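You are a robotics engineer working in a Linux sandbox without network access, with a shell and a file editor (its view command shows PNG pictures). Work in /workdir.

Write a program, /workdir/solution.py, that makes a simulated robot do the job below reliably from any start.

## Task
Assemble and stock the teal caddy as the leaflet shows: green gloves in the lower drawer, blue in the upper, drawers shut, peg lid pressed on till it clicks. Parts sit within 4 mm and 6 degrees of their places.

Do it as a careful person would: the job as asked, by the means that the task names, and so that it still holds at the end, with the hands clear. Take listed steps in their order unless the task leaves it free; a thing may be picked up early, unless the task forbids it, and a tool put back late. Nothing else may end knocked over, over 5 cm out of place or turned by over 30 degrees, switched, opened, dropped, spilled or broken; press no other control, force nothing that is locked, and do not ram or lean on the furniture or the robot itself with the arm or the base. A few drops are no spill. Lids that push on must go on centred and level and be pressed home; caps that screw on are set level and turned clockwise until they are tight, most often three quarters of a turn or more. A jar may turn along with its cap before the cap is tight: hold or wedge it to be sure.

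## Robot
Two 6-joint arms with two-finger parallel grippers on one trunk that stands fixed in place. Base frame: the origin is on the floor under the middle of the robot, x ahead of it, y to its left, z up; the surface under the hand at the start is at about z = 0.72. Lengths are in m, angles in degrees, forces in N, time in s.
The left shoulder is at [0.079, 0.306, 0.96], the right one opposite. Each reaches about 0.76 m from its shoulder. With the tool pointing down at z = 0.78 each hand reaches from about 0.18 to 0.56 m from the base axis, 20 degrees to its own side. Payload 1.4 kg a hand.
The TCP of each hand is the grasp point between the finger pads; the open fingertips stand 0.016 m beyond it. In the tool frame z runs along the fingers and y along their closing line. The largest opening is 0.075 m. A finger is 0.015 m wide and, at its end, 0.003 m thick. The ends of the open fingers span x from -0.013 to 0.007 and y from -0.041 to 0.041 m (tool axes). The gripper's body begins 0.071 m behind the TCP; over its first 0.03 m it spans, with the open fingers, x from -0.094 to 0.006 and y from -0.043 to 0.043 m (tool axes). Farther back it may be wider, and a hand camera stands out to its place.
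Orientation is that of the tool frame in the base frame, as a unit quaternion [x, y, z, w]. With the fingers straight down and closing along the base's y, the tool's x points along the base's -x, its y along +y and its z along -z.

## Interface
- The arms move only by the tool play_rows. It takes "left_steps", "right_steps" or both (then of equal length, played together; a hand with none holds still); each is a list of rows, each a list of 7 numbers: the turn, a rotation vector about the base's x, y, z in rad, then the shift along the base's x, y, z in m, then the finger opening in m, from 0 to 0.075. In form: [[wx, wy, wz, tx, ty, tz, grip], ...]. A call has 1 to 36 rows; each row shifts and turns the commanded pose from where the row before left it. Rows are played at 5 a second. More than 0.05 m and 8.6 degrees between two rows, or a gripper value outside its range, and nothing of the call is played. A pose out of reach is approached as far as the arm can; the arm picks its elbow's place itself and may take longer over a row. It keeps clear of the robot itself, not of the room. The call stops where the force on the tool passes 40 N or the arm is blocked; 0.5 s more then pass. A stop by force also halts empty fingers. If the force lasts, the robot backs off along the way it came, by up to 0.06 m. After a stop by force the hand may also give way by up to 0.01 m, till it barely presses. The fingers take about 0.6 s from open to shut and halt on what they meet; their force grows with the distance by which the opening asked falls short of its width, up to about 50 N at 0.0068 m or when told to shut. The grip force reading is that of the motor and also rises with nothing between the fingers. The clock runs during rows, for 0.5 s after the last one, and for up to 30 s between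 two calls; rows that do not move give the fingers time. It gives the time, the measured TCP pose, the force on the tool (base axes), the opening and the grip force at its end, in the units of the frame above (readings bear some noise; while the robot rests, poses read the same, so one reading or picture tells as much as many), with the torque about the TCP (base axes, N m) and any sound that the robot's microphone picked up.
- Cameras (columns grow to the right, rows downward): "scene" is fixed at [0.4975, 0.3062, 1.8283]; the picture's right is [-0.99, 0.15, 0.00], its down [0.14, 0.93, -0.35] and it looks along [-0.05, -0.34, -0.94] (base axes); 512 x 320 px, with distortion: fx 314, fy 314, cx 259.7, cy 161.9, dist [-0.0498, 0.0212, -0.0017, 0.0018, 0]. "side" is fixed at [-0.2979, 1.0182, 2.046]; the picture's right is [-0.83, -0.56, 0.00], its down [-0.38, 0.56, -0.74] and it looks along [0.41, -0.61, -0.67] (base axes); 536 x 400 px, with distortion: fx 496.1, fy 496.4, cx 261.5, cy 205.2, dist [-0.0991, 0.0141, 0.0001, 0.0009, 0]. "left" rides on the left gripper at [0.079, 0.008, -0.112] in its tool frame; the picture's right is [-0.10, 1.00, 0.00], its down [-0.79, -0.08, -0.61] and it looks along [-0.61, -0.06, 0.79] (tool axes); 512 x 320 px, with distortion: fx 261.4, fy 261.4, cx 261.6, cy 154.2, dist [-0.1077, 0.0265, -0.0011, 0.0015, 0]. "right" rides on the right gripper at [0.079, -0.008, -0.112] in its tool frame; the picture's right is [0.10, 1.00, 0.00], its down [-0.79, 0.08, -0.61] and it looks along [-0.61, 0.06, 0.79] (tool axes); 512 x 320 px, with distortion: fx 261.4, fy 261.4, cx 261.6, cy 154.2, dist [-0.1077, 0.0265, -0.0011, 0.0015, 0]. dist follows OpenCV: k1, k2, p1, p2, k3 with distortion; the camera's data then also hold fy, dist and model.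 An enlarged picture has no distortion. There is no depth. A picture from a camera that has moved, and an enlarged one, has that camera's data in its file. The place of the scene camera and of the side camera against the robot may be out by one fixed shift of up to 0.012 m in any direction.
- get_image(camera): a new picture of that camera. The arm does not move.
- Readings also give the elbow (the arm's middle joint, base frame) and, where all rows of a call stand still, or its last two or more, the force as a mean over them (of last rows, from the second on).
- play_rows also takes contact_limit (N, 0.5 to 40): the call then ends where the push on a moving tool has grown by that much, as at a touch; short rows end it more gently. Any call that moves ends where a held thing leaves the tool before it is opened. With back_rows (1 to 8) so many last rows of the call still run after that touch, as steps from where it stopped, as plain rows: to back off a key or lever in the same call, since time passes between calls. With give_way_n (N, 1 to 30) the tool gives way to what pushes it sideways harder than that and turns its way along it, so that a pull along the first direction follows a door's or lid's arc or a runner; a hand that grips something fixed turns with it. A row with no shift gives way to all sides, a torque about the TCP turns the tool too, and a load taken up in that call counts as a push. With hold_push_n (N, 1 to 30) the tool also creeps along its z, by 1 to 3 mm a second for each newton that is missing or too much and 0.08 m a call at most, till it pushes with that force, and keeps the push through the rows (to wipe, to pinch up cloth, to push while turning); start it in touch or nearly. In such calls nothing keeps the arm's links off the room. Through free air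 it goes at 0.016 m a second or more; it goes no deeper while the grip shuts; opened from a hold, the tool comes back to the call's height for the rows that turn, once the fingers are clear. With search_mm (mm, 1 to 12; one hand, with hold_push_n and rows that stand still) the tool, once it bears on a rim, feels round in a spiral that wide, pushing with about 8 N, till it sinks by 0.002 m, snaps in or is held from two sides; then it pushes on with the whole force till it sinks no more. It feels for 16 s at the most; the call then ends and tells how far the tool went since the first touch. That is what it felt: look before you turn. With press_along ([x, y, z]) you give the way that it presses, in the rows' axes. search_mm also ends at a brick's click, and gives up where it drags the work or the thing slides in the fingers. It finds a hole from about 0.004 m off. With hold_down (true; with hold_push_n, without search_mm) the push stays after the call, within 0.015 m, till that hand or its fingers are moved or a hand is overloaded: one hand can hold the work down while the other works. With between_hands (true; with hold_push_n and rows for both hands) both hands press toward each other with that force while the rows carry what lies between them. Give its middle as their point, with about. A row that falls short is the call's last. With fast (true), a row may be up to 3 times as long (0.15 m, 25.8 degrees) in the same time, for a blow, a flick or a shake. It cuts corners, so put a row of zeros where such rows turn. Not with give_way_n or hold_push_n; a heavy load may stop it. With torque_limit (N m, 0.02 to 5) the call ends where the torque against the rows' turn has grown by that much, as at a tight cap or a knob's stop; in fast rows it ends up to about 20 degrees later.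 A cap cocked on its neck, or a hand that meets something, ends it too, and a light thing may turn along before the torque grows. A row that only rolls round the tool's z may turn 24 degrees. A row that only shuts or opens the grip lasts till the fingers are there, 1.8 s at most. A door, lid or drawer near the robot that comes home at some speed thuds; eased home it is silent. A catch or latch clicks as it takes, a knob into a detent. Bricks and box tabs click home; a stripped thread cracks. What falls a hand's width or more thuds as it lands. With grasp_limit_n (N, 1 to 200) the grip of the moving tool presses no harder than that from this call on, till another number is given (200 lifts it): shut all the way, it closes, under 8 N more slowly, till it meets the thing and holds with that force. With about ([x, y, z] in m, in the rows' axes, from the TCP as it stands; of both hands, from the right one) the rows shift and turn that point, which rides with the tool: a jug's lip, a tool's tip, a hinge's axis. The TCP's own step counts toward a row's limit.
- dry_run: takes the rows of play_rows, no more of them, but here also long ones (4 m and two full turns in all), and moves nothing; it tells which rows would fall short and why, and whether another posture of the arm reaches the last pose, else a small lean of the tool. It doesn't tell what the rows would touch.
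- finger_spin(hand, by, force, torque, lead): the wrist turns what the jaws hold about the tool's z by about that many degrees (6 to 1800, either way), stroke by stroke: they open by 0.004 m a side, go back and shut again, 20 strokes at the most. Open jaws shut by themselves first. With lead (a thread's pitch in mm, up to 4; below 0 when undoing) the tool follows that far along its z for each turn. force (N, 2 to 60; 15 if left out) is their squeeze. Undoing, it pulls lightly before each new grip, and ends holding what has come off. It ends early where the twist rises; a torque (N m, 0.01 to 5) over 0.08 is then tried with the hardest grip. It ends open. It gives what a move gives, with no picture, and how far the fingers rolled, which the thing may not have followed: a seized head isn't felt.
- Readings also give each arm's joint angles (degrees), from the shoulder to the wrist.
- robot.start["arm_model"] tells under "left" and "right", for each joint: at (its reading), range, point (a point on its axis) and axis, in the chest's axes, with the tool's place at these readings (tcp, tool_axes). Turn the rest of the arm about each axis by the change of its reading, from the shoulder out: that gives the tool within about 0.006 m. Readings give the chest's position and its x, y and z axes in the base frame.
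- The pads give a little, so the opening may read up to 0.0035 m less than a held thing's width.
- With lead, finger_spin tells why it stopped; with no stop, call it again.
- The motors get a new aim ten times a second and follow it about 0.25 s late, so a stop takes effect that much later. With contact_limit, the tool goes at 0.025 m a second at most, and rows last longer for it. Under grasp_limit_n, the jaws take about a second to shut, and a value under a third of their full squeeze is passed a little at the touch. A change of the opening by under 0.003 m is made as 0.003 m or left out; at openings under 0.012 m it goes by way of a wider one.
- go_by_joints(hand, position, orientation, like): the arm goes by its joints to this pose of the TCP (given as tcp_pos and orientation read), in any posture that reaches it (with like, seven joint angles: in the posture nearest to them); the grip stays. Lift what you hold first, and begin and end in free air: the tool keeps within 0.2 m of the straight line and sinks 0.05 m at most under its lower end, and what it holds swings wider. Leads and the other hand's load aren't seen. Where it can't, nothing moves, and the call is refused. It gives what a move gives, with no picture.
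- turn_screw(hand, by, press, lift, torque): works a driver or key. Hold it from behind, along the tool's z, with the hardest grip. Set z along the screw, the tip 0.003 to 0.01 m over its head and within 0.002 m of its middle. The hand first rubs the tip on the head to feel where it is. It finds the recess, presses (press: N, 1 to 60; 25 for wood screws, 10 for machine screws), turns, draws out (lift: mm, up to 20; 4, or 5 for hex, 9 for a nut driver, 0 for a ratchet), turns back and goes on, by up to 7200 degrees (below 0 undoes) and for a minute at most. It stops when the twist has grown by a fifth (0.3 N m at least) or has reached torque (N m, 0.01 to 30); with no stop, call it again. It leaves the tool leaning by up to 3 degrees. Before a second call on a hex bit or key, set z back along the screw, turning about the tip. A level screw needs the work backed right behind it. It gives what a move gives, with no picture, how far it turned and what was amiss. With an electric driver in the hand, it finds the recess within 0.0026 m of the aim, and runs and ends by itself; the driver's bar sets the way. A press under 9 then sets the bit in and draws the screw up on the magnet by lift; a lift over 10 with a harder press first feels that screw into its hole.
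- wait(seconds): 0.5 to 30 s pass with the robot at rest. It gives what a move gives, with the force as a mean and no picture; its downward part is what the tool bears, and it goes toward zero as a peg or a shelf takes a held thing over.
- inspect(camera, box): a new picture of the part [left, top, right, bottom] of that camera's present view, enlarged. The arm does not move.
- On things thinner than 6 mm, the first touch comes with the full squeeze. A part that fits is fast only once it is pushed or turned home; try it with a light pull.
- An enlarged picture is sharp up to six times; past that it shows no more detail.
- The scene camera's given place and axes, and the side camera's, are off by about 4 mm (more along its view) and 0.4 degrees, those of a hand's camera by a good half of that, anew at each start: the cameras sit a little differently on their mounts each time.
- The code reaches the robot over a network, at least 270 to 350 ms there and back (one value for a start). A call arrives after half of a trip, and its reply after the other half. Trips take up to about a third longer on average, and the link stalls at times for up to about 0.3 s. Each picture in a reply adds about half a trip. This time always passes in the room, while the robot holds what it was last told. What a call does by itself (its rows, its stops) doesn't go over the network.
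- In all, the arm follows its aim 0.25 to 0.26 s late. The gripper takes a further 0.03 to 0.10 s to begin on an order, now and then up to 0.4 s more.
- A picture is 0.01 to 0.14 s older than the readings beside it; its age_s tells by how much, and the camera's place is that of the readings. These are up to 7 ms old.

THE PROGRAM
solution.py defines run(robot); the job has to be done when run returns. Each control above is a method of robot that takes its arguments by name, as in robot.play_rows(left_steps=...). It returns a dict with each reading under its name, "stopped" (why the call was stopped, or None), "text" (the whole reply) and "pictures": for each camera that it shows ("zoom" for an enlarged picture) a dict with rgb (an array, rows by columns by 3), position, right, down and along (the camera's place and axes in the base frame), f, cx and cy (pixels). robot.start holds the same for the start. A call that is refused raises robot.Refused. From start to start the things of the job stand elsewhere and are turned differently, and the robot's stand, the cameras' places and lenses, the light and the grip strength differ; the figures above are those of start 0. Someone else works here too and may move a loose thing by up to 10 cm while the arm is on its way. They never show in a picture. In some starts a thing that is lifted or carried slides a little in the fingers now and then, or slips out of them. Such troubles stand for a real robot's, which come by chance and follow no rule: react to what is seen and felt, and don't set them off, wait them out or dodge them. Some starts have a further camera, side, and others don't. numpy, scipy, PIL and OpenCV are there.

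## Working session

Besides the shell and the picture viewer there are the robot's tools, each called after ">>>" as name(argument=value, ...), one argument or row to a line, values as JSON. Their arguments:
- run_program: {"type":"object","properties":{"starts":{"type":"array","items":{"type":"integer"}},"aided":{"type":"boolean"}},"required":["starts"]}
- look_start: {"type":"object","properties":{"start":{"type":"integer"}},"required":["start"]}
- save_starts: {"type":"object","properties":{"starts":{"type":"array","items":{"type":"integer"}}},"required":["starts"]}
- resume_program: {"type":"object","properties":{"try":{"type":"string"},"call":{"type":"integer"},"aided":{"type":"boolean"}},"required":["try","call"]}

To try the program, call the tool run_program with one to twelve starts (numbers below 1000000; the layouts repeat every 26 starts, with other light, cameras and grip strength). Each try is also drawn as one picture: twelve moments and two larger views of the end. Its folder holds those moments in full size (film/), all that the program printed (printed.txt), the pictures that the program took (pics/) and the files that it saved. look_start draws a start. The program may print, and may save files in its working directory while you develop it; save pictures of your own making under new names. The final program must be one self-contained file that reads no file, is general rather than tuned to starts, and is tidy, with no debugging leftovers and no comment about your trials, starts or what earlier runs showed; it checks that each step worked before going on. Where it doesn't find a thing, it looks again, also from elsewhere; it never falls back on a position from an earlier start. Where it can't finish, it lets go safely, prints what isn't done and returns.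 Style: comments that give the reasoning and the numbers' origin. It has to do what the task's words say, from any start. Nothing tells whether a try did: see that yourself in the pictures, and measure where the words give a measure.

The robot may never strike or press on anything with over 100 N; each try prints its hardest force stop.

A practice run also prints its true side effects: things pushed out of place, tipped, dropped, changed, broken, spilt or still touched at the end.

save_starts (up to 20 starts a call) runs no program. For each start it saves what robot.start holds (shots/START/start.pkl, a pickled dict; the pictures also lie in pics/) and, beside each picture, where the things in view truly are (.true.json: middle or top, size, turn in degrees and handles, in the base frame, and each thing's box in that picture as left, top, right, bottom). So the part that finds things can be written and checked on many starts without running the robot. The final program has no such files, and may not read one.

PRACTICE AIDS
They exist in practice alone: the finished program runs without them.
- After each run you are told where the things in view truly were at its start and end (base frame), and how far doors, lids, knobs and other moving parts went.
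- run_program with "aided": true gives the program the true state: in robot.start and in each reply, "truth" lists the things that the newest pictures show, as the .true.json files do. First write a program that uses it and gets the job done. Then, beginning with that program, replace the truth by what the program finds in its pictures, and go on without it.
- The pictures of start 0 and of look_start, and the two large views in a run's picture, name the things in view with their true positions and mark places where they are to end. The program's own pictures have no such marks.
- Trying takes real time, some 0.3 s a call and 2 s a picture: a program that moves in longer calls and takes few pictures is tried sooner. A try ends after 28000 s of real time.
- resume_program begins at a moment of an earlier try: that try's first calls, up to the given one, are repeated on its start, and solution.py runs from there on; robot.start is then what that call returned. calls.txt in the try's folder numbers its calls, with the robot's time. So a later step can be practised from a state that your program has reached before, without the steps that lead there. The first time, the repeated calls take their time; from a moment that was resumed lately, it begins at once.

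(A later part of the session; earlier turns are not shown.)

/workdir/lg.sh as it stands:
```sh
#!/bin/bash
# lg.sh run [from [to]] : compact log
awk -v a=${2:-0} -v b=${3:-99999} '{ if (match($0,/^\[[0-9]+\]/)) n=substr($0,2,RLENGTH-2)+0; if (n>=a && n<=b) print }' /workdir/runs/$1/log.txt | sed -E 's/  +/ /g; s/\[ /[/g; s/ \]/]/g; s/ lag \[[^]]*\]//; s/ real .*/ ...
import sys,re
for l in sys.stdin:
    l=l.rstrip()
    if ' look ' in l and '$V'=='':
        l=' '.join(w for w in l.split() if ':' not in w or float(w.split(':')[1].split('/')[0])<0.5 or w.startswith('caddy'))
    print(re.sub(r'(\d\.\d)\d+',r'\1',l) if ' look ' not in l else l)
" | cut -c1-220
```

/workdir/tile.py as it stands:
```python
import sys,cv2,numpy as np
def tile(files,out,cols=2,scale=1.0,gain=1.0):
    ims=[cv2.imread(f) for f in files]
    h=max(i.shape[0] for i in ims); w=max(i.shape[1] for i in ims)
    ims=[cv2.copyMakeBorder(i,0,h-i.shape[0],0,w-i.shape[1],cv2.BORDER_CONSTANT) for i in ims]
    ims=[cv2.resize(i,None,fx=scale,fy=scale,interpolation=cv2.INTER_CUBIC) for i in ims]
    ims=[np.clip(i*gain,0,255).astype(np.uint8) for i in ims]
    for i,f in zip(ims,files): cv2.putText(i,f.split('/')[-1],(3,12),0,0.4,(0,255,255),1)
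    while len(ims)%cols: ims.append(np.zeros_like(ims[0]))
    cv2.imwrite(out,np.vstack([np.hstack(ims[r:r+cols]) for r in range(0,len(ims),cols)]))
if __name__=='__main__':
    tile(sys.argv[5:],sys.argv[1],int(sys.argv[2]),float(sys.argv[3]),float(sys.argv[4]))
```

```bash
cd /workdir && ./lg.sh 026_start7 0 14; echo; ./lg.sh 026_start6 0 58 | grep -v found; echo; ./lg.sh 026_start0 0 90 | grep -v "found\|route"
```

```text
[0] route top 962.6 ease -2.3
[1] l tcp [200.2 449.7 959.2] F [-0.1, 0.1, -1.4] op 75.0
[1] route top 974.3 ease -2.3
[2] r tcp [200.6 -449.1 959.7] F [0.9, -0.1, 0.3] op 75.0
[7] found caddy 0.6 [669.1 -15.0] -0.2
[7] found tape 0.9 [459.2 153.1] -0.0
[7] found green 0.9 [484.7 328.6] 0.0
[7] found blue 0.9 [484.8 234.5] 0.0
[7] found purple 0.7 [448.2 -337.0] 0.0
[7] found lid 0.6 [680.8 -309.8] -0.2
[7] found brown 0.8 [449.0 -201.3] -0.0
[7] found pink 0.7 [534.1 -331.8] -0.0
[7] found long 0.8 [677.4 239.7] -0.0
[7] found yellow 0.7 [448.1 -265.7] -0.0
[7] found red 0.6 [533.7 -251.1] 3.2
[7] found short 0.8 [508.9 -65.3] -0.1
[7] found short 0.8 [507.8 -149.5] -0.1
[7] found short 0.8 [508.0 -107.3] -0.4

[0] route top 962.8 ease -2.2
[1] l tcp [199.6 450.0 960.] F [0.8, 0.4, 0.2] op 75.0
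[1] route top 963.8 ease -2.2
[2] r tcp [199.4 -449.1 958.9] F [1.2, 0.4, 0.1] op 75.0
[9] checkpoint the long divider
[9] slide right [675.9 -114.6] 0.1 to [659.9 -130.6] -18.0 at 0.0 tilt 55.0
[9] route top 987.0 ease -2.3
[10] r tcp [483.8 -285.7 954.4] F [-2.2, 0.1, -0.7] op 75.0
[11] look right caddy:0.86/278
[11] route top 952.0 ease 0.4
[12] r tcp [492.5 -236.9 922.8] F [1.7, -0.4, -0.5] op 75.0
[13] look right caddy:0.89/263
[13] route top 920.4 ease 1.0
[14] r tcp [520.5 -303.4 913.3] F [0.8, 0.5, 0.4] op 75.0
[15] look right caddy:0.91/202
[15] route top 914.0 ease 1.0
[16] r tcp [469.6 -192.7 915.2] F [-2.6, -0.1, -1.8] op 75.0
[17] look right caddy:0.79/213
[17] route top 916.2 ease 1.0
[18] r tcp [663.9 -87.8 867.1] F [-2.3, -1.1, -0.4] op 21.1
[19] look right caddy:0.75/260
[20] r tcp [661.5 -88.5 839.8] F [-0.3, 0.9, -0.7] op 21.1
[21] look right caddy:0.87/261
[22] r tcp [660.3 -86.1 819.4] F [-1.0, 0.3, -0.4] op 21.1
[23] r tcp [660.6 -86.6 818.9] F [1.0, -0.1, 1.0] op 2.6
[24] r tcp [657.1 -95.3 819.1] F [-1.2, 1.2, 1.1] op 2.6
[25] r tcp [659.9 -106.6 819.3] F [-1.2, 0.1, -0.8] op 2.6
[26] r tcp [658.8 -104.0 819.1] F [-5.2, -2.0, 0.2] op 2.6
[27] r tcp [658.8 -103.3 819.3] F [-2.1, -1.0, -0.5] op 2.6
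[28] look right caddy:0.85/217
[28] caddy [-1.0 0.6 0. 0.0 0.0 0.2] guess [0.6 0.0 0.3 0.0 0.0 -0.1] [(663, -133, 777, -89.0, 0)]
[29] r tcp [665.2 -100.6 818.2] F [-4.2, -1.3, 1.9] op 2.6
[30] r tcp [666.2 -101.6 819.8] F [3.1, 2.1, 0.9] op 2.6
[31] r tcp [665.4 -101.5 818.4] F [-4.4, 1.1, 3.7] op 2.6
[32] r tcp [665.6 -102.0 818.4] F [-7.4, -0.6, 3.1] op 2.6
[33] r tcp [666.2 -102.5 818.4] F [-9.6, -0.7, 5.4] op 2.7
[34] r tcp [666.1 -102.8 818.6] F [-3.7, 3.1, 5.1] op 2.7
[35] r tcp [665.1 -100.3 819.3] F [1.7, 1.9, 1.4] op 2.6
[36] look right caddy:0.82/216
[36] caddy [-5.3 3.8 -0.0 0.0 0.0 1.7] guess [-0.0 -0.3 0.8 -0.2 0.3 -0.5] [(660, -127, 777, -106.0, 1)]
[37] r tcp [665.4 -100.1 819.6] F [-4.5, -0.8, 0.8] op 2.6
[38] r tcp [665.4 -100.9 819.3] F [-6.9, -1.6, 3.9] op 2.6
[39] r tcp [665.8 -101.2 819.4] F [-4.5, 0.1, 2.5] op 2.6
[40] r tcp [666.0 -101.7 819.2] F [-9.1, -1.1, 4.6] op 2.7
[41] r tcp [666.6 -102.1 819.5] F [-1.8, 3.9, 6.0] op 2.7
[42] r tcp [666.4 -102.8 818.3] F [-8.1, 1.9, 8.1] op 2.7
[43] r tcp [664.7 -99.7 818.7] F [-5.1, -2.7, 2.8] op 2.7
[44] look right caddy:0.82/219
[44] caddy [-6.3 4.4 -0.0 0.0 0.0 1.2] guess [0.0 -0.4 -0.0 -0.1 0.2 -0.1] [(660, -126, 777, -106.0, 1)]
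[45] r tcp [665.2 -99.9 819.1] F [-9.1, -4.3, 2.5] op 2.6
[46] r tcp [666.2 -100.9 819.3] F [-10.1, -3.9, 3.0] op 2.6
[47] r tcp [666.7 -101.6 819.6] F [-11.5, -3.5, 2.5] op 2.7
[48] r tcp [666.9 -102.0 819.6] F [-5.0, -0.6, 3.6] op 2.7
[49] r tcp [667.2 -102.4 819.0] F [-6.4, 0.9, 7.1] op 2.7
[50] r tcp [667.2 -102.4 819.5] F [-3.3, 4.1, 5.7] op 2.7
[51] r tcp [666.2 -99.9 820.2] F [-6.3, -1.7, 2.6] op 2.7
[52] look right caddy:0.74/220
[52] caddy [-5.9 4.5 0.0 0.0 0.0 1.0] guess [-0.2 -0.3 1.2 -0.1 0.8 0.1] [(661, -126, 779, -106.0, 2)]
[53] r tcp [667.8 -102.7 819.2] F [-0.3, 0.0, 0.7] op 12.6
[54] r tcp [666.5 -103.7 849.7] F [2.8, 1.4, -0.3] op 12.6
[55] look right caddy:0.84/289
[55] slid [-6.3 5.2 -0.0 0.0 0.0 1.3] [(659, -126, 776, -106.0, 0)]
[55] plan the long divider right 0.6 turn 0.0 last 0.0 at [-45. 0. 55.] azimuth 0 tilt 50
[55] route top 963.6 ease -2.8
[56] r tcp [200.2 -449.9 963.4] F [0.5, -0.3, -0.4] op 12.6
[56] route top 1010.3 ease -2.3
[57] l tcp [460.3 105.2 957.3] F [4.5, -2.9, 0.8] op 75.0 left hand out of reach, approached as far as the arm can: row 23 (row 23: joint 4 at its end (1 is at the shoulder); short by 0.0 m and 2.0 degrees)
[57] TROUBLE the left arm was stopped: row 23 (row 23: joint 4 at its end (1 is at the shoulder); short by 0.0 m and 2.0 degrees)
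[57] checkpoint trouble
[58] l tcp [460.2 106.0 956.3] F [0.3, 0.5, -0.6] op 75.0
[58] route top 997.1 ease -2.2

[1] l tcp [201.4 448.6 960.2] F [1.4, 0.7, 0.8] op 75.0
[2] r tcp [198.7 -450.4 959.7] F [-0.2, 0.5, 0.6] op 75.0
[6] checkpoint the long divider
[6] slide right [610.3 -71.3] -0.5 to [574.3 -59.3] 0.0 at 0.0 tilt 45.0
[7] r tcp [412.9 -233.5 954.] F [-0.7, 0.3, -0.5] op 75.0
[8] look right caddy:0.85/264 lid:0.16/42
[9] r tcp [444.4 -188.2 924.9] F [-0.3, 0.0, 0.4] op 75.0
[10] look right caddy:0.89/270 lid:0.39/86
[11] r tcp [472. -260.0 913.5] F [1.0, 1.1, -0.6] op 75.0
[12] look right caddy:0.89/206
[13] r tcp [420.4 -147.7 914.3] F [-1.0, -1.2, -0.9] op 75.0
[14] look right caddy:0.81/206
[15] r tcp [619.4 -46.4 867.2] F [-0.9, -0.8, 0.3] op 20.5
[16] look right caddy:0.61/274
[17] r tcp [620.1 -44.7 834.0] F [-3.1, -1.7, 0.4] op 20.5
[18] look right caddy:0.74/307
[19] r tcp [625.1 -43.3 824.7] F [-2.1, -0.7, 1.0] op 20.5
[20] r tcp [621.0 -44.4 815.8] F [-0.7, 0.0, -0.2] op 20.5
[21] r tcp [622.3 -45.1 817.7] F [1.4, 1.6, 0.0] op 20.5
[22] r tcp [622.4 -44.1 819.2] F [-0.4, -0.6, -0.2] op 20.5
[23] r tcp [622.4 -44.2 819.3] F [1.8, -0.1, -0.2] op 2.8
[24] r tcp [612.9 -45.4 820.3] F [7.4, 3.1, 0.7] op 2.8
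[25] r tcp [611.7 -45.2 820.1] F [2.3, -0.2, 0.3] op 2.8
[26] r tcp [612.2 -45.9 819.8] F [-0.5, 0.2, -0.8] op 2.8
[27] look right caddy:0.82/293
[27] caddy [2.7 -1.0 -0. -0. 0.0 -0.3] guess [-0.6 -0.0 0.2 0.2 -0.2 0.1] [(605, -68, 777, -90.0, 0)]
[28] r tcp [575.0 -35.3 820.9] F [7.1, 2.9, 0.5] op 2.8
[29] r tcp [574.7 -35.4 820.1] F [-0.7, -1.8, -0.3] op 2.8
[30] r tcp [571.7 -31.7 819.4] F [-2.7, -1.9, 0.4] op 2.8
[31] r tcp [572.2 -32.8 819.9] F [0.7, 1.3, 0.0] op 2.8
[32] look right caddy:0.81/297
[32] caddy [-1.1 0.0 -0.0 0.0 0.0 0.0] guess [-0.2 -0.2 0.5 -0.0 0.2 0.0] [(566, -55, 777, -90.0, 0)]
[33] r tcp [572.2 -32.8 819.9] F [2.0, 1.0, -0.2] op 12.7
[34] r tcp [574.6 -33.1 857.1] F [2.3, 0.8, -0.7] op 12.7
[35] look right caddy:0.60/276
[35] slid [0.3 -0.1 -0.1 0.0 0.0 0.3] [(566, -55, 776, -90.0, 0)]
[35] plan the long divider right 0.3 turn 0.0 last 37.6 at [-50. 0. 55.] azimuth 0 tilt 40
[36] r tcp [200.5 -450.7 956.1] F [1.6, -0.7, -0.8] op 12.7
[37] l tcp [428.1 124.4 954.3] F [-2.3, 0.2, -0.3] op 75.0
[38] look left caddy:0.74/290
[39] l tcp [448.5 72.2 923.3] F [1.7, -1.1, -0.7] op 75.0
[40] look left caddy:0.80/258
[41] l tcp [478.1 144.4 912.7] F [0.7, 0.2, 0.2] op 75.0
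[42] look left caddy:0.65/184
[43] l tcp [429.1 33.9 915.6] F [-0.7, 0.3, -0.8] op 75.0
[44] look left caddy:0.79/318
[45] l tcp [423.6 -89.9 948.] F [1.1, -0.5, 0.3] op 75.0
[46] look left caddy:0.71/244
[46] watch 0.9 0.9 [423.3 -90.5 946.9]
[47] r tcp [578.3 -264.6 826.3] F [-0.8, -0.2, 0.5] op 21.7
[48] look right caddy:0.88/174
[49] r tcp [573.2 -264.6 799.9] F [-1.1, 0.4, 0.6] op 21.7
[50] look right caddy:0.88/201 lid:0.48/60
[51] r tcp [573.4 -263.5 778.7] F [-0.5, 0.2, 1.3] op 21.7
[52] r tcp [577.5 -264.3 780.1] F [0.5, -0.1, 0.1] op 21.7
[53] r tcp [575.1 -263.5 778.1] F [-1.7, -0.7, 0.1] op 21.7
[54] r tcp [575.3 -264.0 778.3] F [-0.6, -0.8, 0.0] op 3.1
[55] r tcp [566.0 -168.6 856.8] F [-0.5, -1.3, -0.2] op 3.1
[57] look right caddy:0.76/515 drawer:0.43/11
[57] at [-8.1 0.9 74.5 -7.4 0.5 0.0] in hand [-2.2 0.0 1. 0.0 0.1 0.0] off [8 -4 0] tilt 8
[58] r tcp [568.1 -167.1 840.3] F [-2.5, -0.5, -0.9] op 3.1
[60] look right caddy:0.76/550
[60] at [-7.5 0.2 57.5 -6.6 1.6 0.0] in hand [-2.1 0.0 0.8 0.1 0.1 0.0] off [8 -4 0] tilt 7
[61] r tcp [568.1 -159.7 837.6] F [-1.5, -0.7, 0.0] op 3.1
[62] r tcp [569.2 -162.2 821.9] F [-1.5, 0.2, -0.7] op 3.1
[64] look right caddy:0.75/644
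[64] at [-0.0 -1.2 39.7 -7.4 0.9 0.0] in hand [-2.3 0.0 1.4 0.1 0.2 0.0] off [8 -4 0] tilt 7
[65] r tcp [568.8 -161.9 820.1] F [0.4, -0.3, 0.7] op 3.1
[67] look right caddy:0.75/630
[67] at [0.0 -1.1 38.2 -7.3 -0.0 -0.1] in hand [-2.2 0.1 1.5 0.1 0.2 -0.] off [8 -4 -1] tilt 7
[68] r tcp [568.5 -161.1 819.8] F [-1.7, 0.0, -0.2] op 13.0
[69] r tcp [570.9 -162.3 857.1] F [-4.6, 0.4, -1.3] op 13.0
[71] look right caddy:0.80/644 drawer:0.34/14
[71] done the long divider [0.3 -0.2 0.4 -0.3 -0.0 0.2] 0.9/202 off [8 -4 0] tilt 0
[71] checkpoint the back divider
[71] slide right [573.8 -59.3] 0.0 to [594.3 -59.3] 0.0 at 0.0 tilt 45.0
[72] l tcp [197.1 448.7 957.2] F [0.9, 0.4, -0.1] op 75.0
[73] r tcp [571.1 -30.6 869.5] F [0.9, -0.2, -0.2] op 21.1
[74] look right caddy:0.60/253 lid:0.26/26
[75] r tcp [575.6 -35.0 839.9] F [-4.6, -3.2, -0.2] op 21.1
[76] look right caddy:0.73/288 lid:0.20/33
[77] r tcp [574.2 -32.4 821.2] F [-0.4, 0.1, 1.6] op 21.1
[78] r tcp [574.4 -34.2 820.8] F [-1.6, -1.7, -0.1] op 21.1
[79] r tcp [574.8 -33.7 821.2] F [-1.7, -0.6, -0.8] op 2.8
[80] r tcp [589.8 -31.5 821.3] F [-6.4, -2.5, 1.0] op 2.8
[81] r tcp [594.3 -31.5 820.7] F [-2.9, -0.4, 0.1] op 2.8
[82] r tcp [594.0 -31.2 820.7] F [-2.0, -1.4, 0.6] op 2.8
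[83] look right caddy:0.84/266
[83] caddy [-0.5 1.5 0. -0.0 0.0 -0.0] guess [-0.1 -0.7 -0.3 -0.2 0.1 0.2] [(585, -52, 777, -90.0, 0)]
[84] r tcp [593.9 -31.2 820.9] F [-1.0, -0.5, -0.3] op 12.7
[85] r tcp [592.3 -30.5 853.0] F [-3.2, -1.0, -0.3] op 12.7
[86] look right caddy:0.62/278 lid:0.21/11
[86] slid [-1.2 2.1 -0.0 -0.0 0.0 0.1] [(585, -52, 776, -90.0, 0)]
[86] plan the back divider right 1.2 turn 0.0 last 0.0 at [-5. 0. 42.] azimuth 0 tilt 40
[87] r tcp [202.0 -450.0 963.0] F [0.6, -1.8, 1.7] op 12.7
[88] l tcp [524.6 57.0 970.4] F [-0.4, -0.6, -0.8] op 75.0
[89] look left caddy:0.74/229
[89] watch 0.7 0.7 [524.2 56.1 970.5]
[90] r tcp [454.1 -211.0 809.2] F [0.0, 1.0, -0.6] op 21.7
```

```bash
cd /workdir && ls runs/026_start7/*.jpg; cat sv.py; python3 tile.py v/t.png 1 1.3 1.2 runs/026_start7/o007_survey.jpg
```

```text
runs/026_start7/o007_survey.jpg
runs/026_start7/o011_survey.jpg
runs/026_start7/o015_survey.jpg
runs/026_start7/o019_survey.jpg
runs/026_start7/o023_survey.jpg
runs/026_start7/o027_survey.jpg
runs/026_start7/o031_survey.jpg
"""sv.py rundirs...: offline survey on recorded pictures; compares with the layout"""
from off import *
from replay import Replay
import io,contextlib
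for d in sys.argv[1:]:
    r=Replay('/workdir/'+d); log=[]; ns['note']=lambda *a,out=False: log.append(a); ns['DEV'].show=False
    t=time.time(); job=Job(Counted(r))
    try: job.find_tray(); job.survey()
    except SystemExit: pass
    c=job.caddy.world(); bad=[m.kind+' missing' for m in job.missing]; low=[]
    for a in log:
        if a[0]=='found':
            kind,score,p,h=a[1:5]; e=min(np.hypot(*(p-c[:2,3]*1000-np.subtract(q,LAY['caddy'][0]))) for q in LAY[kind]); low.append((round(score,2),kind))
            if e>6 or (len(YAWS[kind])>1 and abs(h)>4): bad.append(f'{kind} {score:.2f} off {e:.0f} {h:.0f}')
    print(d,'%.0fs'%(time.time()-t),sorted(low)[:3],bad)
```

View /workdir/v/t.png

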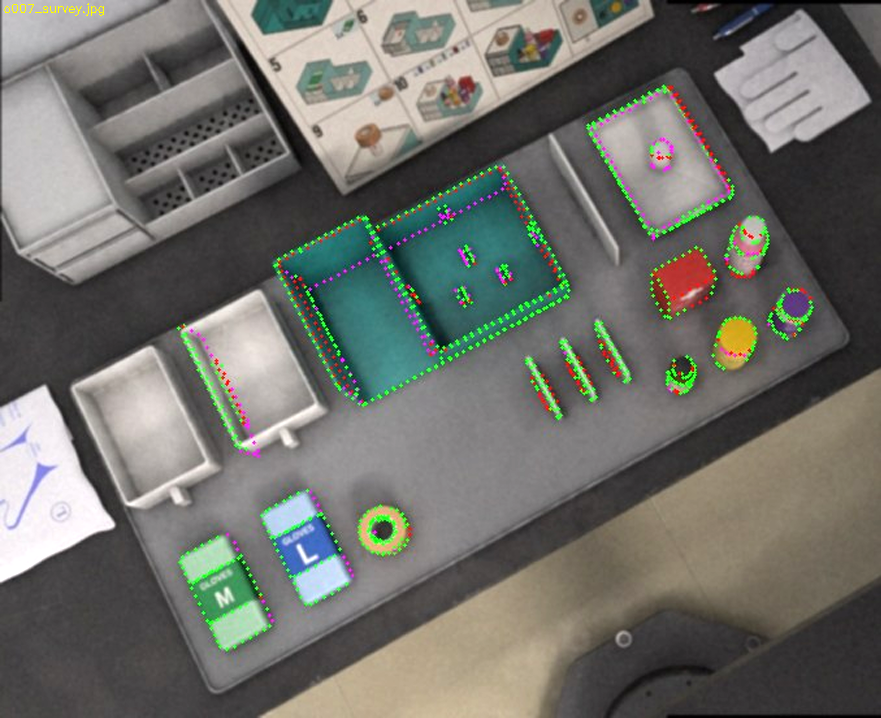

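```bash
cd /workdir && ls && wc -l src/*.py
```

```text
build.py
dev.py
lg.sh
off.py
old
pics
replay.py
runs
sf.py
shots
solution.py
src
start0
sv.py
t
tile.py
v
  208 src/arm.py
  186 src/belief.py
  331 src/bench.py
  133 src/debug.py
  340 src/job.py
  152 src/kin.py
  130 src/plan.py
  164 src/shapes.py
  206 src/vision.py
 1850 total
```

```bash
cd /workdir && cat src/kin.py src/shapes.py
```

```text
"""Assembles and stocks the teal caddy, in the order of its leaflet.

The arms are soft and their readings are degrees off, while the parts fit with half a millimetre to spare.
So everything rests on pictures: each thing has a solid model whose edges are fitted to them, and one
Gaussian belief holds the places of the things together with the errors of the arms and the cameras.
Shapes are given in mm and all else in m; the shapes were measured in enlarged pictures.
"""
import itertools
import math

import cv2
import numpy as np
from scipy.spatial import ConvexHull
from scipy.spatial.transform import Rotation


# ---------------------------------------------------------------- rigid motions and the arm's geometry

def rot(v):
    return cv2.Rodrigues(np.asarray(v, float).reshape(3, 1))[0]


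def rotvec(R):
    return Rotation.from_matrix(R).as_rotvec()


def pose(R=None, p=(0, 0, 0)):
    T = np.eye(4)
    if R is not None:
        T[:3, :3] = R
    T[:3, 3] = p
    return T


def shift(x, y, z):
    """A pure shift, given in mm."""
    return pose(None, (x / 1000, y / 1000, z / 1000))


def turn(x=0.0, y=0.0, z=0.0):
    """A pure turn, given as a rotation vector in degrees."""
    return pose(rot(np.radians([x, y, z])))


def inv(T):
    return pose(T[:3, :3].T, -T[:3, :3].T @ T[:3, 3])


def apply(T, X):
    return np.asarray(X, float) @ T[:3, :3].T + T[:3, 3]


def nudged(T, twist):
    return T @ pose(rot(twist[3:]), twist[:3])


def twist_between(A, B):
    """The shift and turn, in A's axes, that take A to B."""
    D = inv(A) @ B
    return np.r_[D[:3, 3], rotvec(D[:3, :3])]


def apart(A, B):
    """How far two poses are from each other, in mm and degrees."""
    twist = twist_between(A, B)
    return 1000 * np.linalg.norm(twist[:3]), math.degrees(np.linalg.norm(twist[3:]))


def adjoint(T):
    """Takes a twist in T's own axes to one about the base's origin."""
    A = np.zeros((6, 6))
    A[:3, :3] = A[3:, 3:] = T[:3, :3]
    A[:3, 3:] = np.cross(T[:3, 3], T[:3, :3].T).T
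    return A


def heading(T):
    return math.degrees(math.atan2(T[1, 0], T[0, 0]))


def aim(azimuth, tilt, roll=0.0):
    """The tool leaning by tilt from straight down, its fingers pointing toward azimuth and its camera behind."""
    return turn(z=azimuth) @ turn(y=180 - tilt) @ turn(z=roll)


def angle_about(axis, a, b):
    """The signed angles from a to b, seen along the axis."""
    dot = lambda u, v: (u * v).sum(-1)
    return np.arctan2(dot(axis, np.cross(a, b)), dot(a, b) - dot(a, axis) * dot(b, axis))


def spun(axis, angle, v):
    """The vectors v turned about the axis by these angles."""
    c, s = np.cos(angle)[:, None], np.sin(angle)[:, None]
    return v * c + np.cross(axis, v) * s + axis * (axis * v).sum(-1, keepdims=True) * (1 - c)


class Chain:
    """An arm as its model tells it: a swivel, three joints in one plane and a wrist whose two axes meet."""

    USED = [0, 1, 3, 4, 5, 6]

    def __init__(self, model, chest):
        take = lambda key: np.array(model[key], float)[self.USED]
        self.at, self.range = np.radians(take('at')), np.radians(take('range'))
        self.point = apply(chest, take('point'))
        axis = take('axis') @ chest[:3, :3].T
        self.axis = axis / np.linalg.norm(axis, axis=1)[:, None]
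        self.tool = chest @ pose(Rotation.from_matrix(np.array(model['tool_axes']).T).as_matrix(), model['tcp'])

    def forward(self, q):
        return self.links(q)[0]

    def carry(self, q, point):
        """Where a point of the tool's frame lies for each row of joint angles."""
        X = apply(self.tool, point)
        for i in reversed(range(6)):
            X = self.point[i] + spun(self.axis[i], q[:, i] - self.at[i], X - self.point[i])
        return X

    def links(self, q):
        """The tool's pose, and a point on each joint's axis with its direction."""
        T = np.eye(4)
        points, axes = np.empty((6, 3)), np.empty((6, 3))
        for i in range(6):
            points[i], axes[i] = apply(T, self.point[i]), T[:3, :3] @ self.axis[i]
            R = rot(self.axis[i] * (q[i] - self.at[i]))
            T = T @ pose(R, self.point[i] - R @ self.point[i])
        return T @ self.tool, points, axes

    def inverse(self, goals):
        """Joint angles for tool poses, elbow up, and the elbow's bend from straight (below 0: out of reach)."""
        P, A, n = self.point, self.axis, self.axis[1]
        G = np.reshape(goals, (-1, 4, 4)) @ inv(self.tool)
        R = G[:, :3, :3]
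        rest = P[5] + A[5] * (A[5] @ (P[4] - P[5]))
        wrist = R @ rest + G[:, :3, 3] - P[0]
        swivel = angle_about(A[0], np.cross(n, [0, 0, 1.0]), wrist)
        wrist, along, across = (spun(A[0], -swivel, v) for v in (wrist, R @ A[5], R @ A[4]))
        hinge = np.cross(n, along) * np.sign(A[4] @ np.cross(n, A[5]))
        hinge /= np.maximum(np.linalg.norm(hinge, axis=1), 1e-9)[:, None]
        pitch = angle_about(n, A[4], hinge)
        span = P[0] + wrist - spun(n, pitch, rest - P[3]) - P[1]
        upper, fore = P[2] - P[1], P[3] - P[2]
        cosine = ((span ** 2).sum(1) - upper @ upper - fore @ fore) / (2 * math.sqrt((upper @ upper) * (fore @ fore)))
        bend = np.arccos(np.clip(cosine, -1, 1))
        elbow = bend - angle_about(n, upper, fore)
        shoulder = angle_about(n, upper + spun(n, elbow, fore), span)
        q = self.at + np.c_[swivel, shoulder, elbow, pitch - shoulder - elbow,
                            angle_about(hinge, spun(n, pitch, A[5]), along), angle_about(along, hinge, across)]
        middle = self.range.mean(1)
        return (q - middle + math.pi) % (2 * math.pi) - math.pi + middle, bend - np.maximum(cosine - 1, 0)


# ---------------------------------------------------------------- shapes

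# The parts tray's floor: the table top at 0.72 and 4 mm of tray.
TRAY_Z = 0.724
# Colours as they show from above in neutral light, in which the tray is GREY.
GREY, TABLE, WHITE, TEAL = (112, 114, 118), (62, 62, 66), (205, 205, 205), (42, 135, 135)
BLACK, DARK = (48, 48, 48), (70, 72, 75)


class Solid:
    """A convex piece of a thing: the hull of points given in mm. One that isn't sharp hides things but has no edges to fit."""

    def __init__(self, points, colour, sharp=True):
        hull = ConvexHull(np.asarray(points, float) / 1000)
        self.corners, self.triangles = hull.points[hull.vertices], hull.points[hull.simplices]
        self.colour, self.sharp = np.asarray(colour, float), sharp
        middle = self.corners.mean(0)
        self.ball = np.r_[middle, np.linalg.norm(self.corners - middle, axis=1).max()]
        planes, face = np.unique(hull.equations.round(7) + 0.0, axis=0, return_inverse=True)
        self.normals, self.offsets, face = planes[:, :3], -planes[:, 3], face.ravel()
        i, k = np.nonzero(face[:, None] < face[hull.neighbors])
        self.edges = np.stack([self.triangles[i, k - 1], self.triangles[i, k - 2]], 1)
        self.edge_faces = np.c_[face[i], face[hull.neighbors[i, k]]]
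        a, b = self.normals[self.edge_faces.T]
        # Facets of a round wall meet at 30 degrees or less: those edges show only as outline.
        self.crease = (a * b).sum(1) < 0.8


def box(x, y, z, colour, sharp=True):
    return Solid(list(itertools.product(x, y, z)), colour, sharp)


def rounded(x, y, z, radius):
    """Points on a box whose edges are rounded."""
    a, b = np.radians(np.meshgrid((0, 30, 60, 90), (0, 30, 60, 90))).reshape(2, -1)
    corner = radius * (1 - np.c_[np.cos(a) * np.cos(b), np.sin(a) * np.cos(b), np.sin(b)])
    return np.vstack([np.array(at) + corner * inward for at, inward in
                      zip(itertools.product(x, y, z), itertools.product((1, -1), repeat=3))])


def lathe(*steps):
    """A round thing from (height, radius, colour of the stretch above)."""
    a = np.arange(24) * math.pi / 12
    # 1.005: a 24-sided ring is on average that much narrower than the circle through its corners.
    ring = lambda z, r: np.c_[1.005 * r * np.cos(a), 1.005 * r * np.sin(a), np.full(24, z)]
    return [Solid(np.vstack([ring(*low[:2]), ring(*high[:2])]), low[2]) for low, high in zip(steps, steps[1:]) if high[0] > low[0]]


def rim(x, y, z, thick, colour):
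    inner = (y[0] + thick, y[1] - thick)
    return [box(x, (y[0], inner[0]), z, colour), box(x, (inner[1], y[1]), z, colour),
            box((x[0], x[0] + thick), inner, z, colour), box((x[1] - thick, x[1]), inner, z, colour)]


def caddy_shape():
    """The caddy about the middle of its foot: its front is toward -x, the drawer tower toward +y."""
    side = [(-75, 3), (75, 3), (75, 61.6), (10.5, 61.6), (-75, 39.3)]
    solids = [Solid([(x, y, z) for x, z in side for y in (-130, -127)], TEAL)]
    blocks = [((-75, 75), (-130, 130), (0, 3)),
              ((-75, 75), (127, 130), (3, 104.5)), ((-75, 75), (25, 28), (3, 104.5)), ((72, 75), (28, 127), (3, 104.5)),
              ((72, 75), (-127, 25), (3, 61.6)), ((-75, -72), (-127, 25), (3, 39.3)),
              ((-75, 72), (28, 35.4), (49.5, 52.7)), ((-75, 72), (119.6, 127), (49.5, 52.7))]
    for a, b in (-5.3, -2.5), (2.5, 5.3):
        blocks += [((a, b), (-127, -123.4), (3, 48.6)), ((a, b), (21.4, 25), (3, 48.6))]
        for y in -25, -77:
            blocks += [((-29.8, -8.3), (y + a, y + b), (3, 11.5)), ((-72, -68.4), (y + a, y + b), (3, 31))]
        blocks += [((8.3, 29.8), (a - 51, b - 51), (3, 11.5)), ((68.4, 72), (a - 51, b - 51), (3, 37))]
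    return solids + [box(*block, TEAL) for block in blocks]


def divider_shape(length, height):
    return [box((-length / 2, length / 2), (-2, 2), (0, height), WHITE)]


def holder_shape(length):
    return [box((-length / 2, length / 2), y, (0, 13.4), DARK) for y in ((-6.4, -2.5), (2.5, 6.4))]


def trimmed(boxes, radius):
    """Boxes that together make up a larger one, with the edges of that one rounded."""
    spans = [1000 * np.array([s.corners.min(0), s.corners.max(0)]) for s in boxes]
    points = rounded(*zip(np.min(spans, (0, 1)), np.max(spans, (0, 1))), radius)
    return [Solid(np.clip(points, *span), s.colour) for s, span in zip(boxes, spans)]


def drawer_shape():
    """A drawer about the middle of its box's foot, the handle toward -x."""
    x, y = (-72.7, 72.7), (-47.5, 47.5)
    return (trimmed([box(x, y, (0, 3), WHITE)] + rim(x, y, (3, 42.4), 2.2, WHITE), 1.8)
            + trimmed([box((-92.5, -71), (-5, 5), (12, 33.5), WHITE)], 1.5))


def lid_shape():
    x, y = (-76, 76), (-54, 54)
    return (trimmed([box(x, y, (4.3, 7.6), WHITE)] + rim(x, y, (7.6, 17.2), 2.8, WHITE), 2.5)
            + [box((-71.5, 71.5), (-49, 49), (0, 4.3), WHITE)] + lathe((7.6, 11, WHITE), (41.3, 11, WHITE), (45.3, 7, WHITE)))


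def glove_shape(glove, band):
    stretches = ((-55, -23.5), glove), ((-23.5, 23.5), band), ((23.5, 55), glove)
    return trimmed([box(x, (-28.3, 28.3), (0, 21.4), colour) for x, colour in stretches], 7)


def tray_shape():
    x, y = (-190, 190), (-390, 390)
    return [box(x, y, (-4, 0), GREY)] + rim(x, y, (0, 14), 3, GREY)


def tape_shape():
    """A ring of 24 wedges round a white core."""
    def wedges(inner, outer, colour):
        for a in np.arange(24) * math.pi / 12:
            ring = [(r * math.cos(b), r * math.sin(b)) for r, b in
                    ((inner, a), (outer, a), (outer, a + math.pi / 12), (inner, a + math.pi / 12))]
            yield Solid([(x, y, z) for x, y in ring for z in (0, 25)], colour)
    return [*wedges(14.5, 24.5, (205, 160, 110)), *wedges(12.7, 14.5, WHITE)]


PINK, BROWN, YELLOW, PURPLE = (200, 115, 155), (115, 60, 25), (215, 190, 35), (95, 50, 160)
PALE, CREAM = (200, 185, 195), (190, 185, 165)
SHAPES = dict(
    # What stands behind the tray, the leaflet among it, begins 25 mm from its rim and is kept clear of as a wall.
    beyond=[box((215, 300), (-600, 600), (0, 400), TABLE)],
    tray=tray_shape(), caddy=caddy_shape(), drawer=drawer_shape(), lid=lid_shape(), tape=tape_shape(),
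    long=divider_shape(151, 58), short=divider_shape(69, 46),
    long_holder=holder_shape(79), short_holder=holder_shape(40),
    green=glove_shape((155, 205, 165), (35, 125, 55)), blue=glove_shape((135, 170, 215), (20, 55, 160)),
    red=[box((-18, 18), (-28, 28), (0, 80), (190, 32, 30))],
    pink=lathe((0, 19, PINK), (12, 19, PALE), (69, 19, PINK), (78, 19, PINK), (93, 11, WHITE), (112, 11, WHITE)),
    brown=lathe((0, 14.3, BROWN), (9, 14.3, CREAM), (44, 14.3, BROWN), (51, 14.3, BROWN), (60, 9.6, BLACK), (78, 9.6, BLACK)),
    yellow=lathe((0, 19.1, YELLOW), (69, 19.1, YELLOW), (69, 19.5, YELLOW), (80, 19.5, YELLOW)),
    purple=lathe((0, 17.5, WHITE), (13, 17.5, PURPLE), (62, 17.5, WHITE), (75, 17.5, WHITE), (75, 15.6, PURPLE), (75.2, 15.6, PURPLE)))


def hand_shape(opening):
    """The fingers at this opening (m) and the gripper's body, in the tool's frame."""
    # Each ring: z, its span in x, and how far its inner and outer face lie outside the opening.
    rings = [(13.5, -5.6, 4.9, 0.1, 3.3), (-1, -18.7, 4.3, 0, 5.2), (-26, -40.9, 5.7, 1.5, 12.2),
             (-54, -85, 5.3, 5, 24.6), (-64.5, -85, 5.3, 5, 24.6)]
    solids = [box((-92, 6), (-48, 48), (-88, -67), BLACK, False)]
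    for side in -1, 1:
        y = lambda outside: side * (500 * opening + outside)
        corners = [[(a, y(i), z), (b, y(i), z), (b, y(o), z), (a, y(o), z)] for z, a, b, i, o in rings]
        solids += [Solid(low + high, BLACK) for low, high in zip(corners, corners[1:])]
    return solids


def wrist_shape(camera_y):
    """What lies behind the gripper's body: the motors, and the camera on its stalk."""
    return [box((-80, -8), (-36, 36), (-250, -88), BLACK), box((-8, 70), (-10, 10), (-140, -110), BLACK),
            box((64, 99), (camera_y - 14, camera_y + 14), (-135, -99), BLACK)]


def skin(solids, step):
    """Points about this far apart all over the solids."""
    points = []
    for a, b, c in np.vstack([s.triangles for s in solids]):
        n = int(np.linalg.norm([b - a, c - a, c - b], axis=1).max() / step) + 1
        i, j = np.tril_indices(n + 1)
        points.append(a + np.outer(i, b - a) / n + np.outer(j, c - b) / n)
    points = np.vstack(points)
    return points[np.unique(np.round(points / (0.6 * step)), axis=0, return_index=True)[1]]
```

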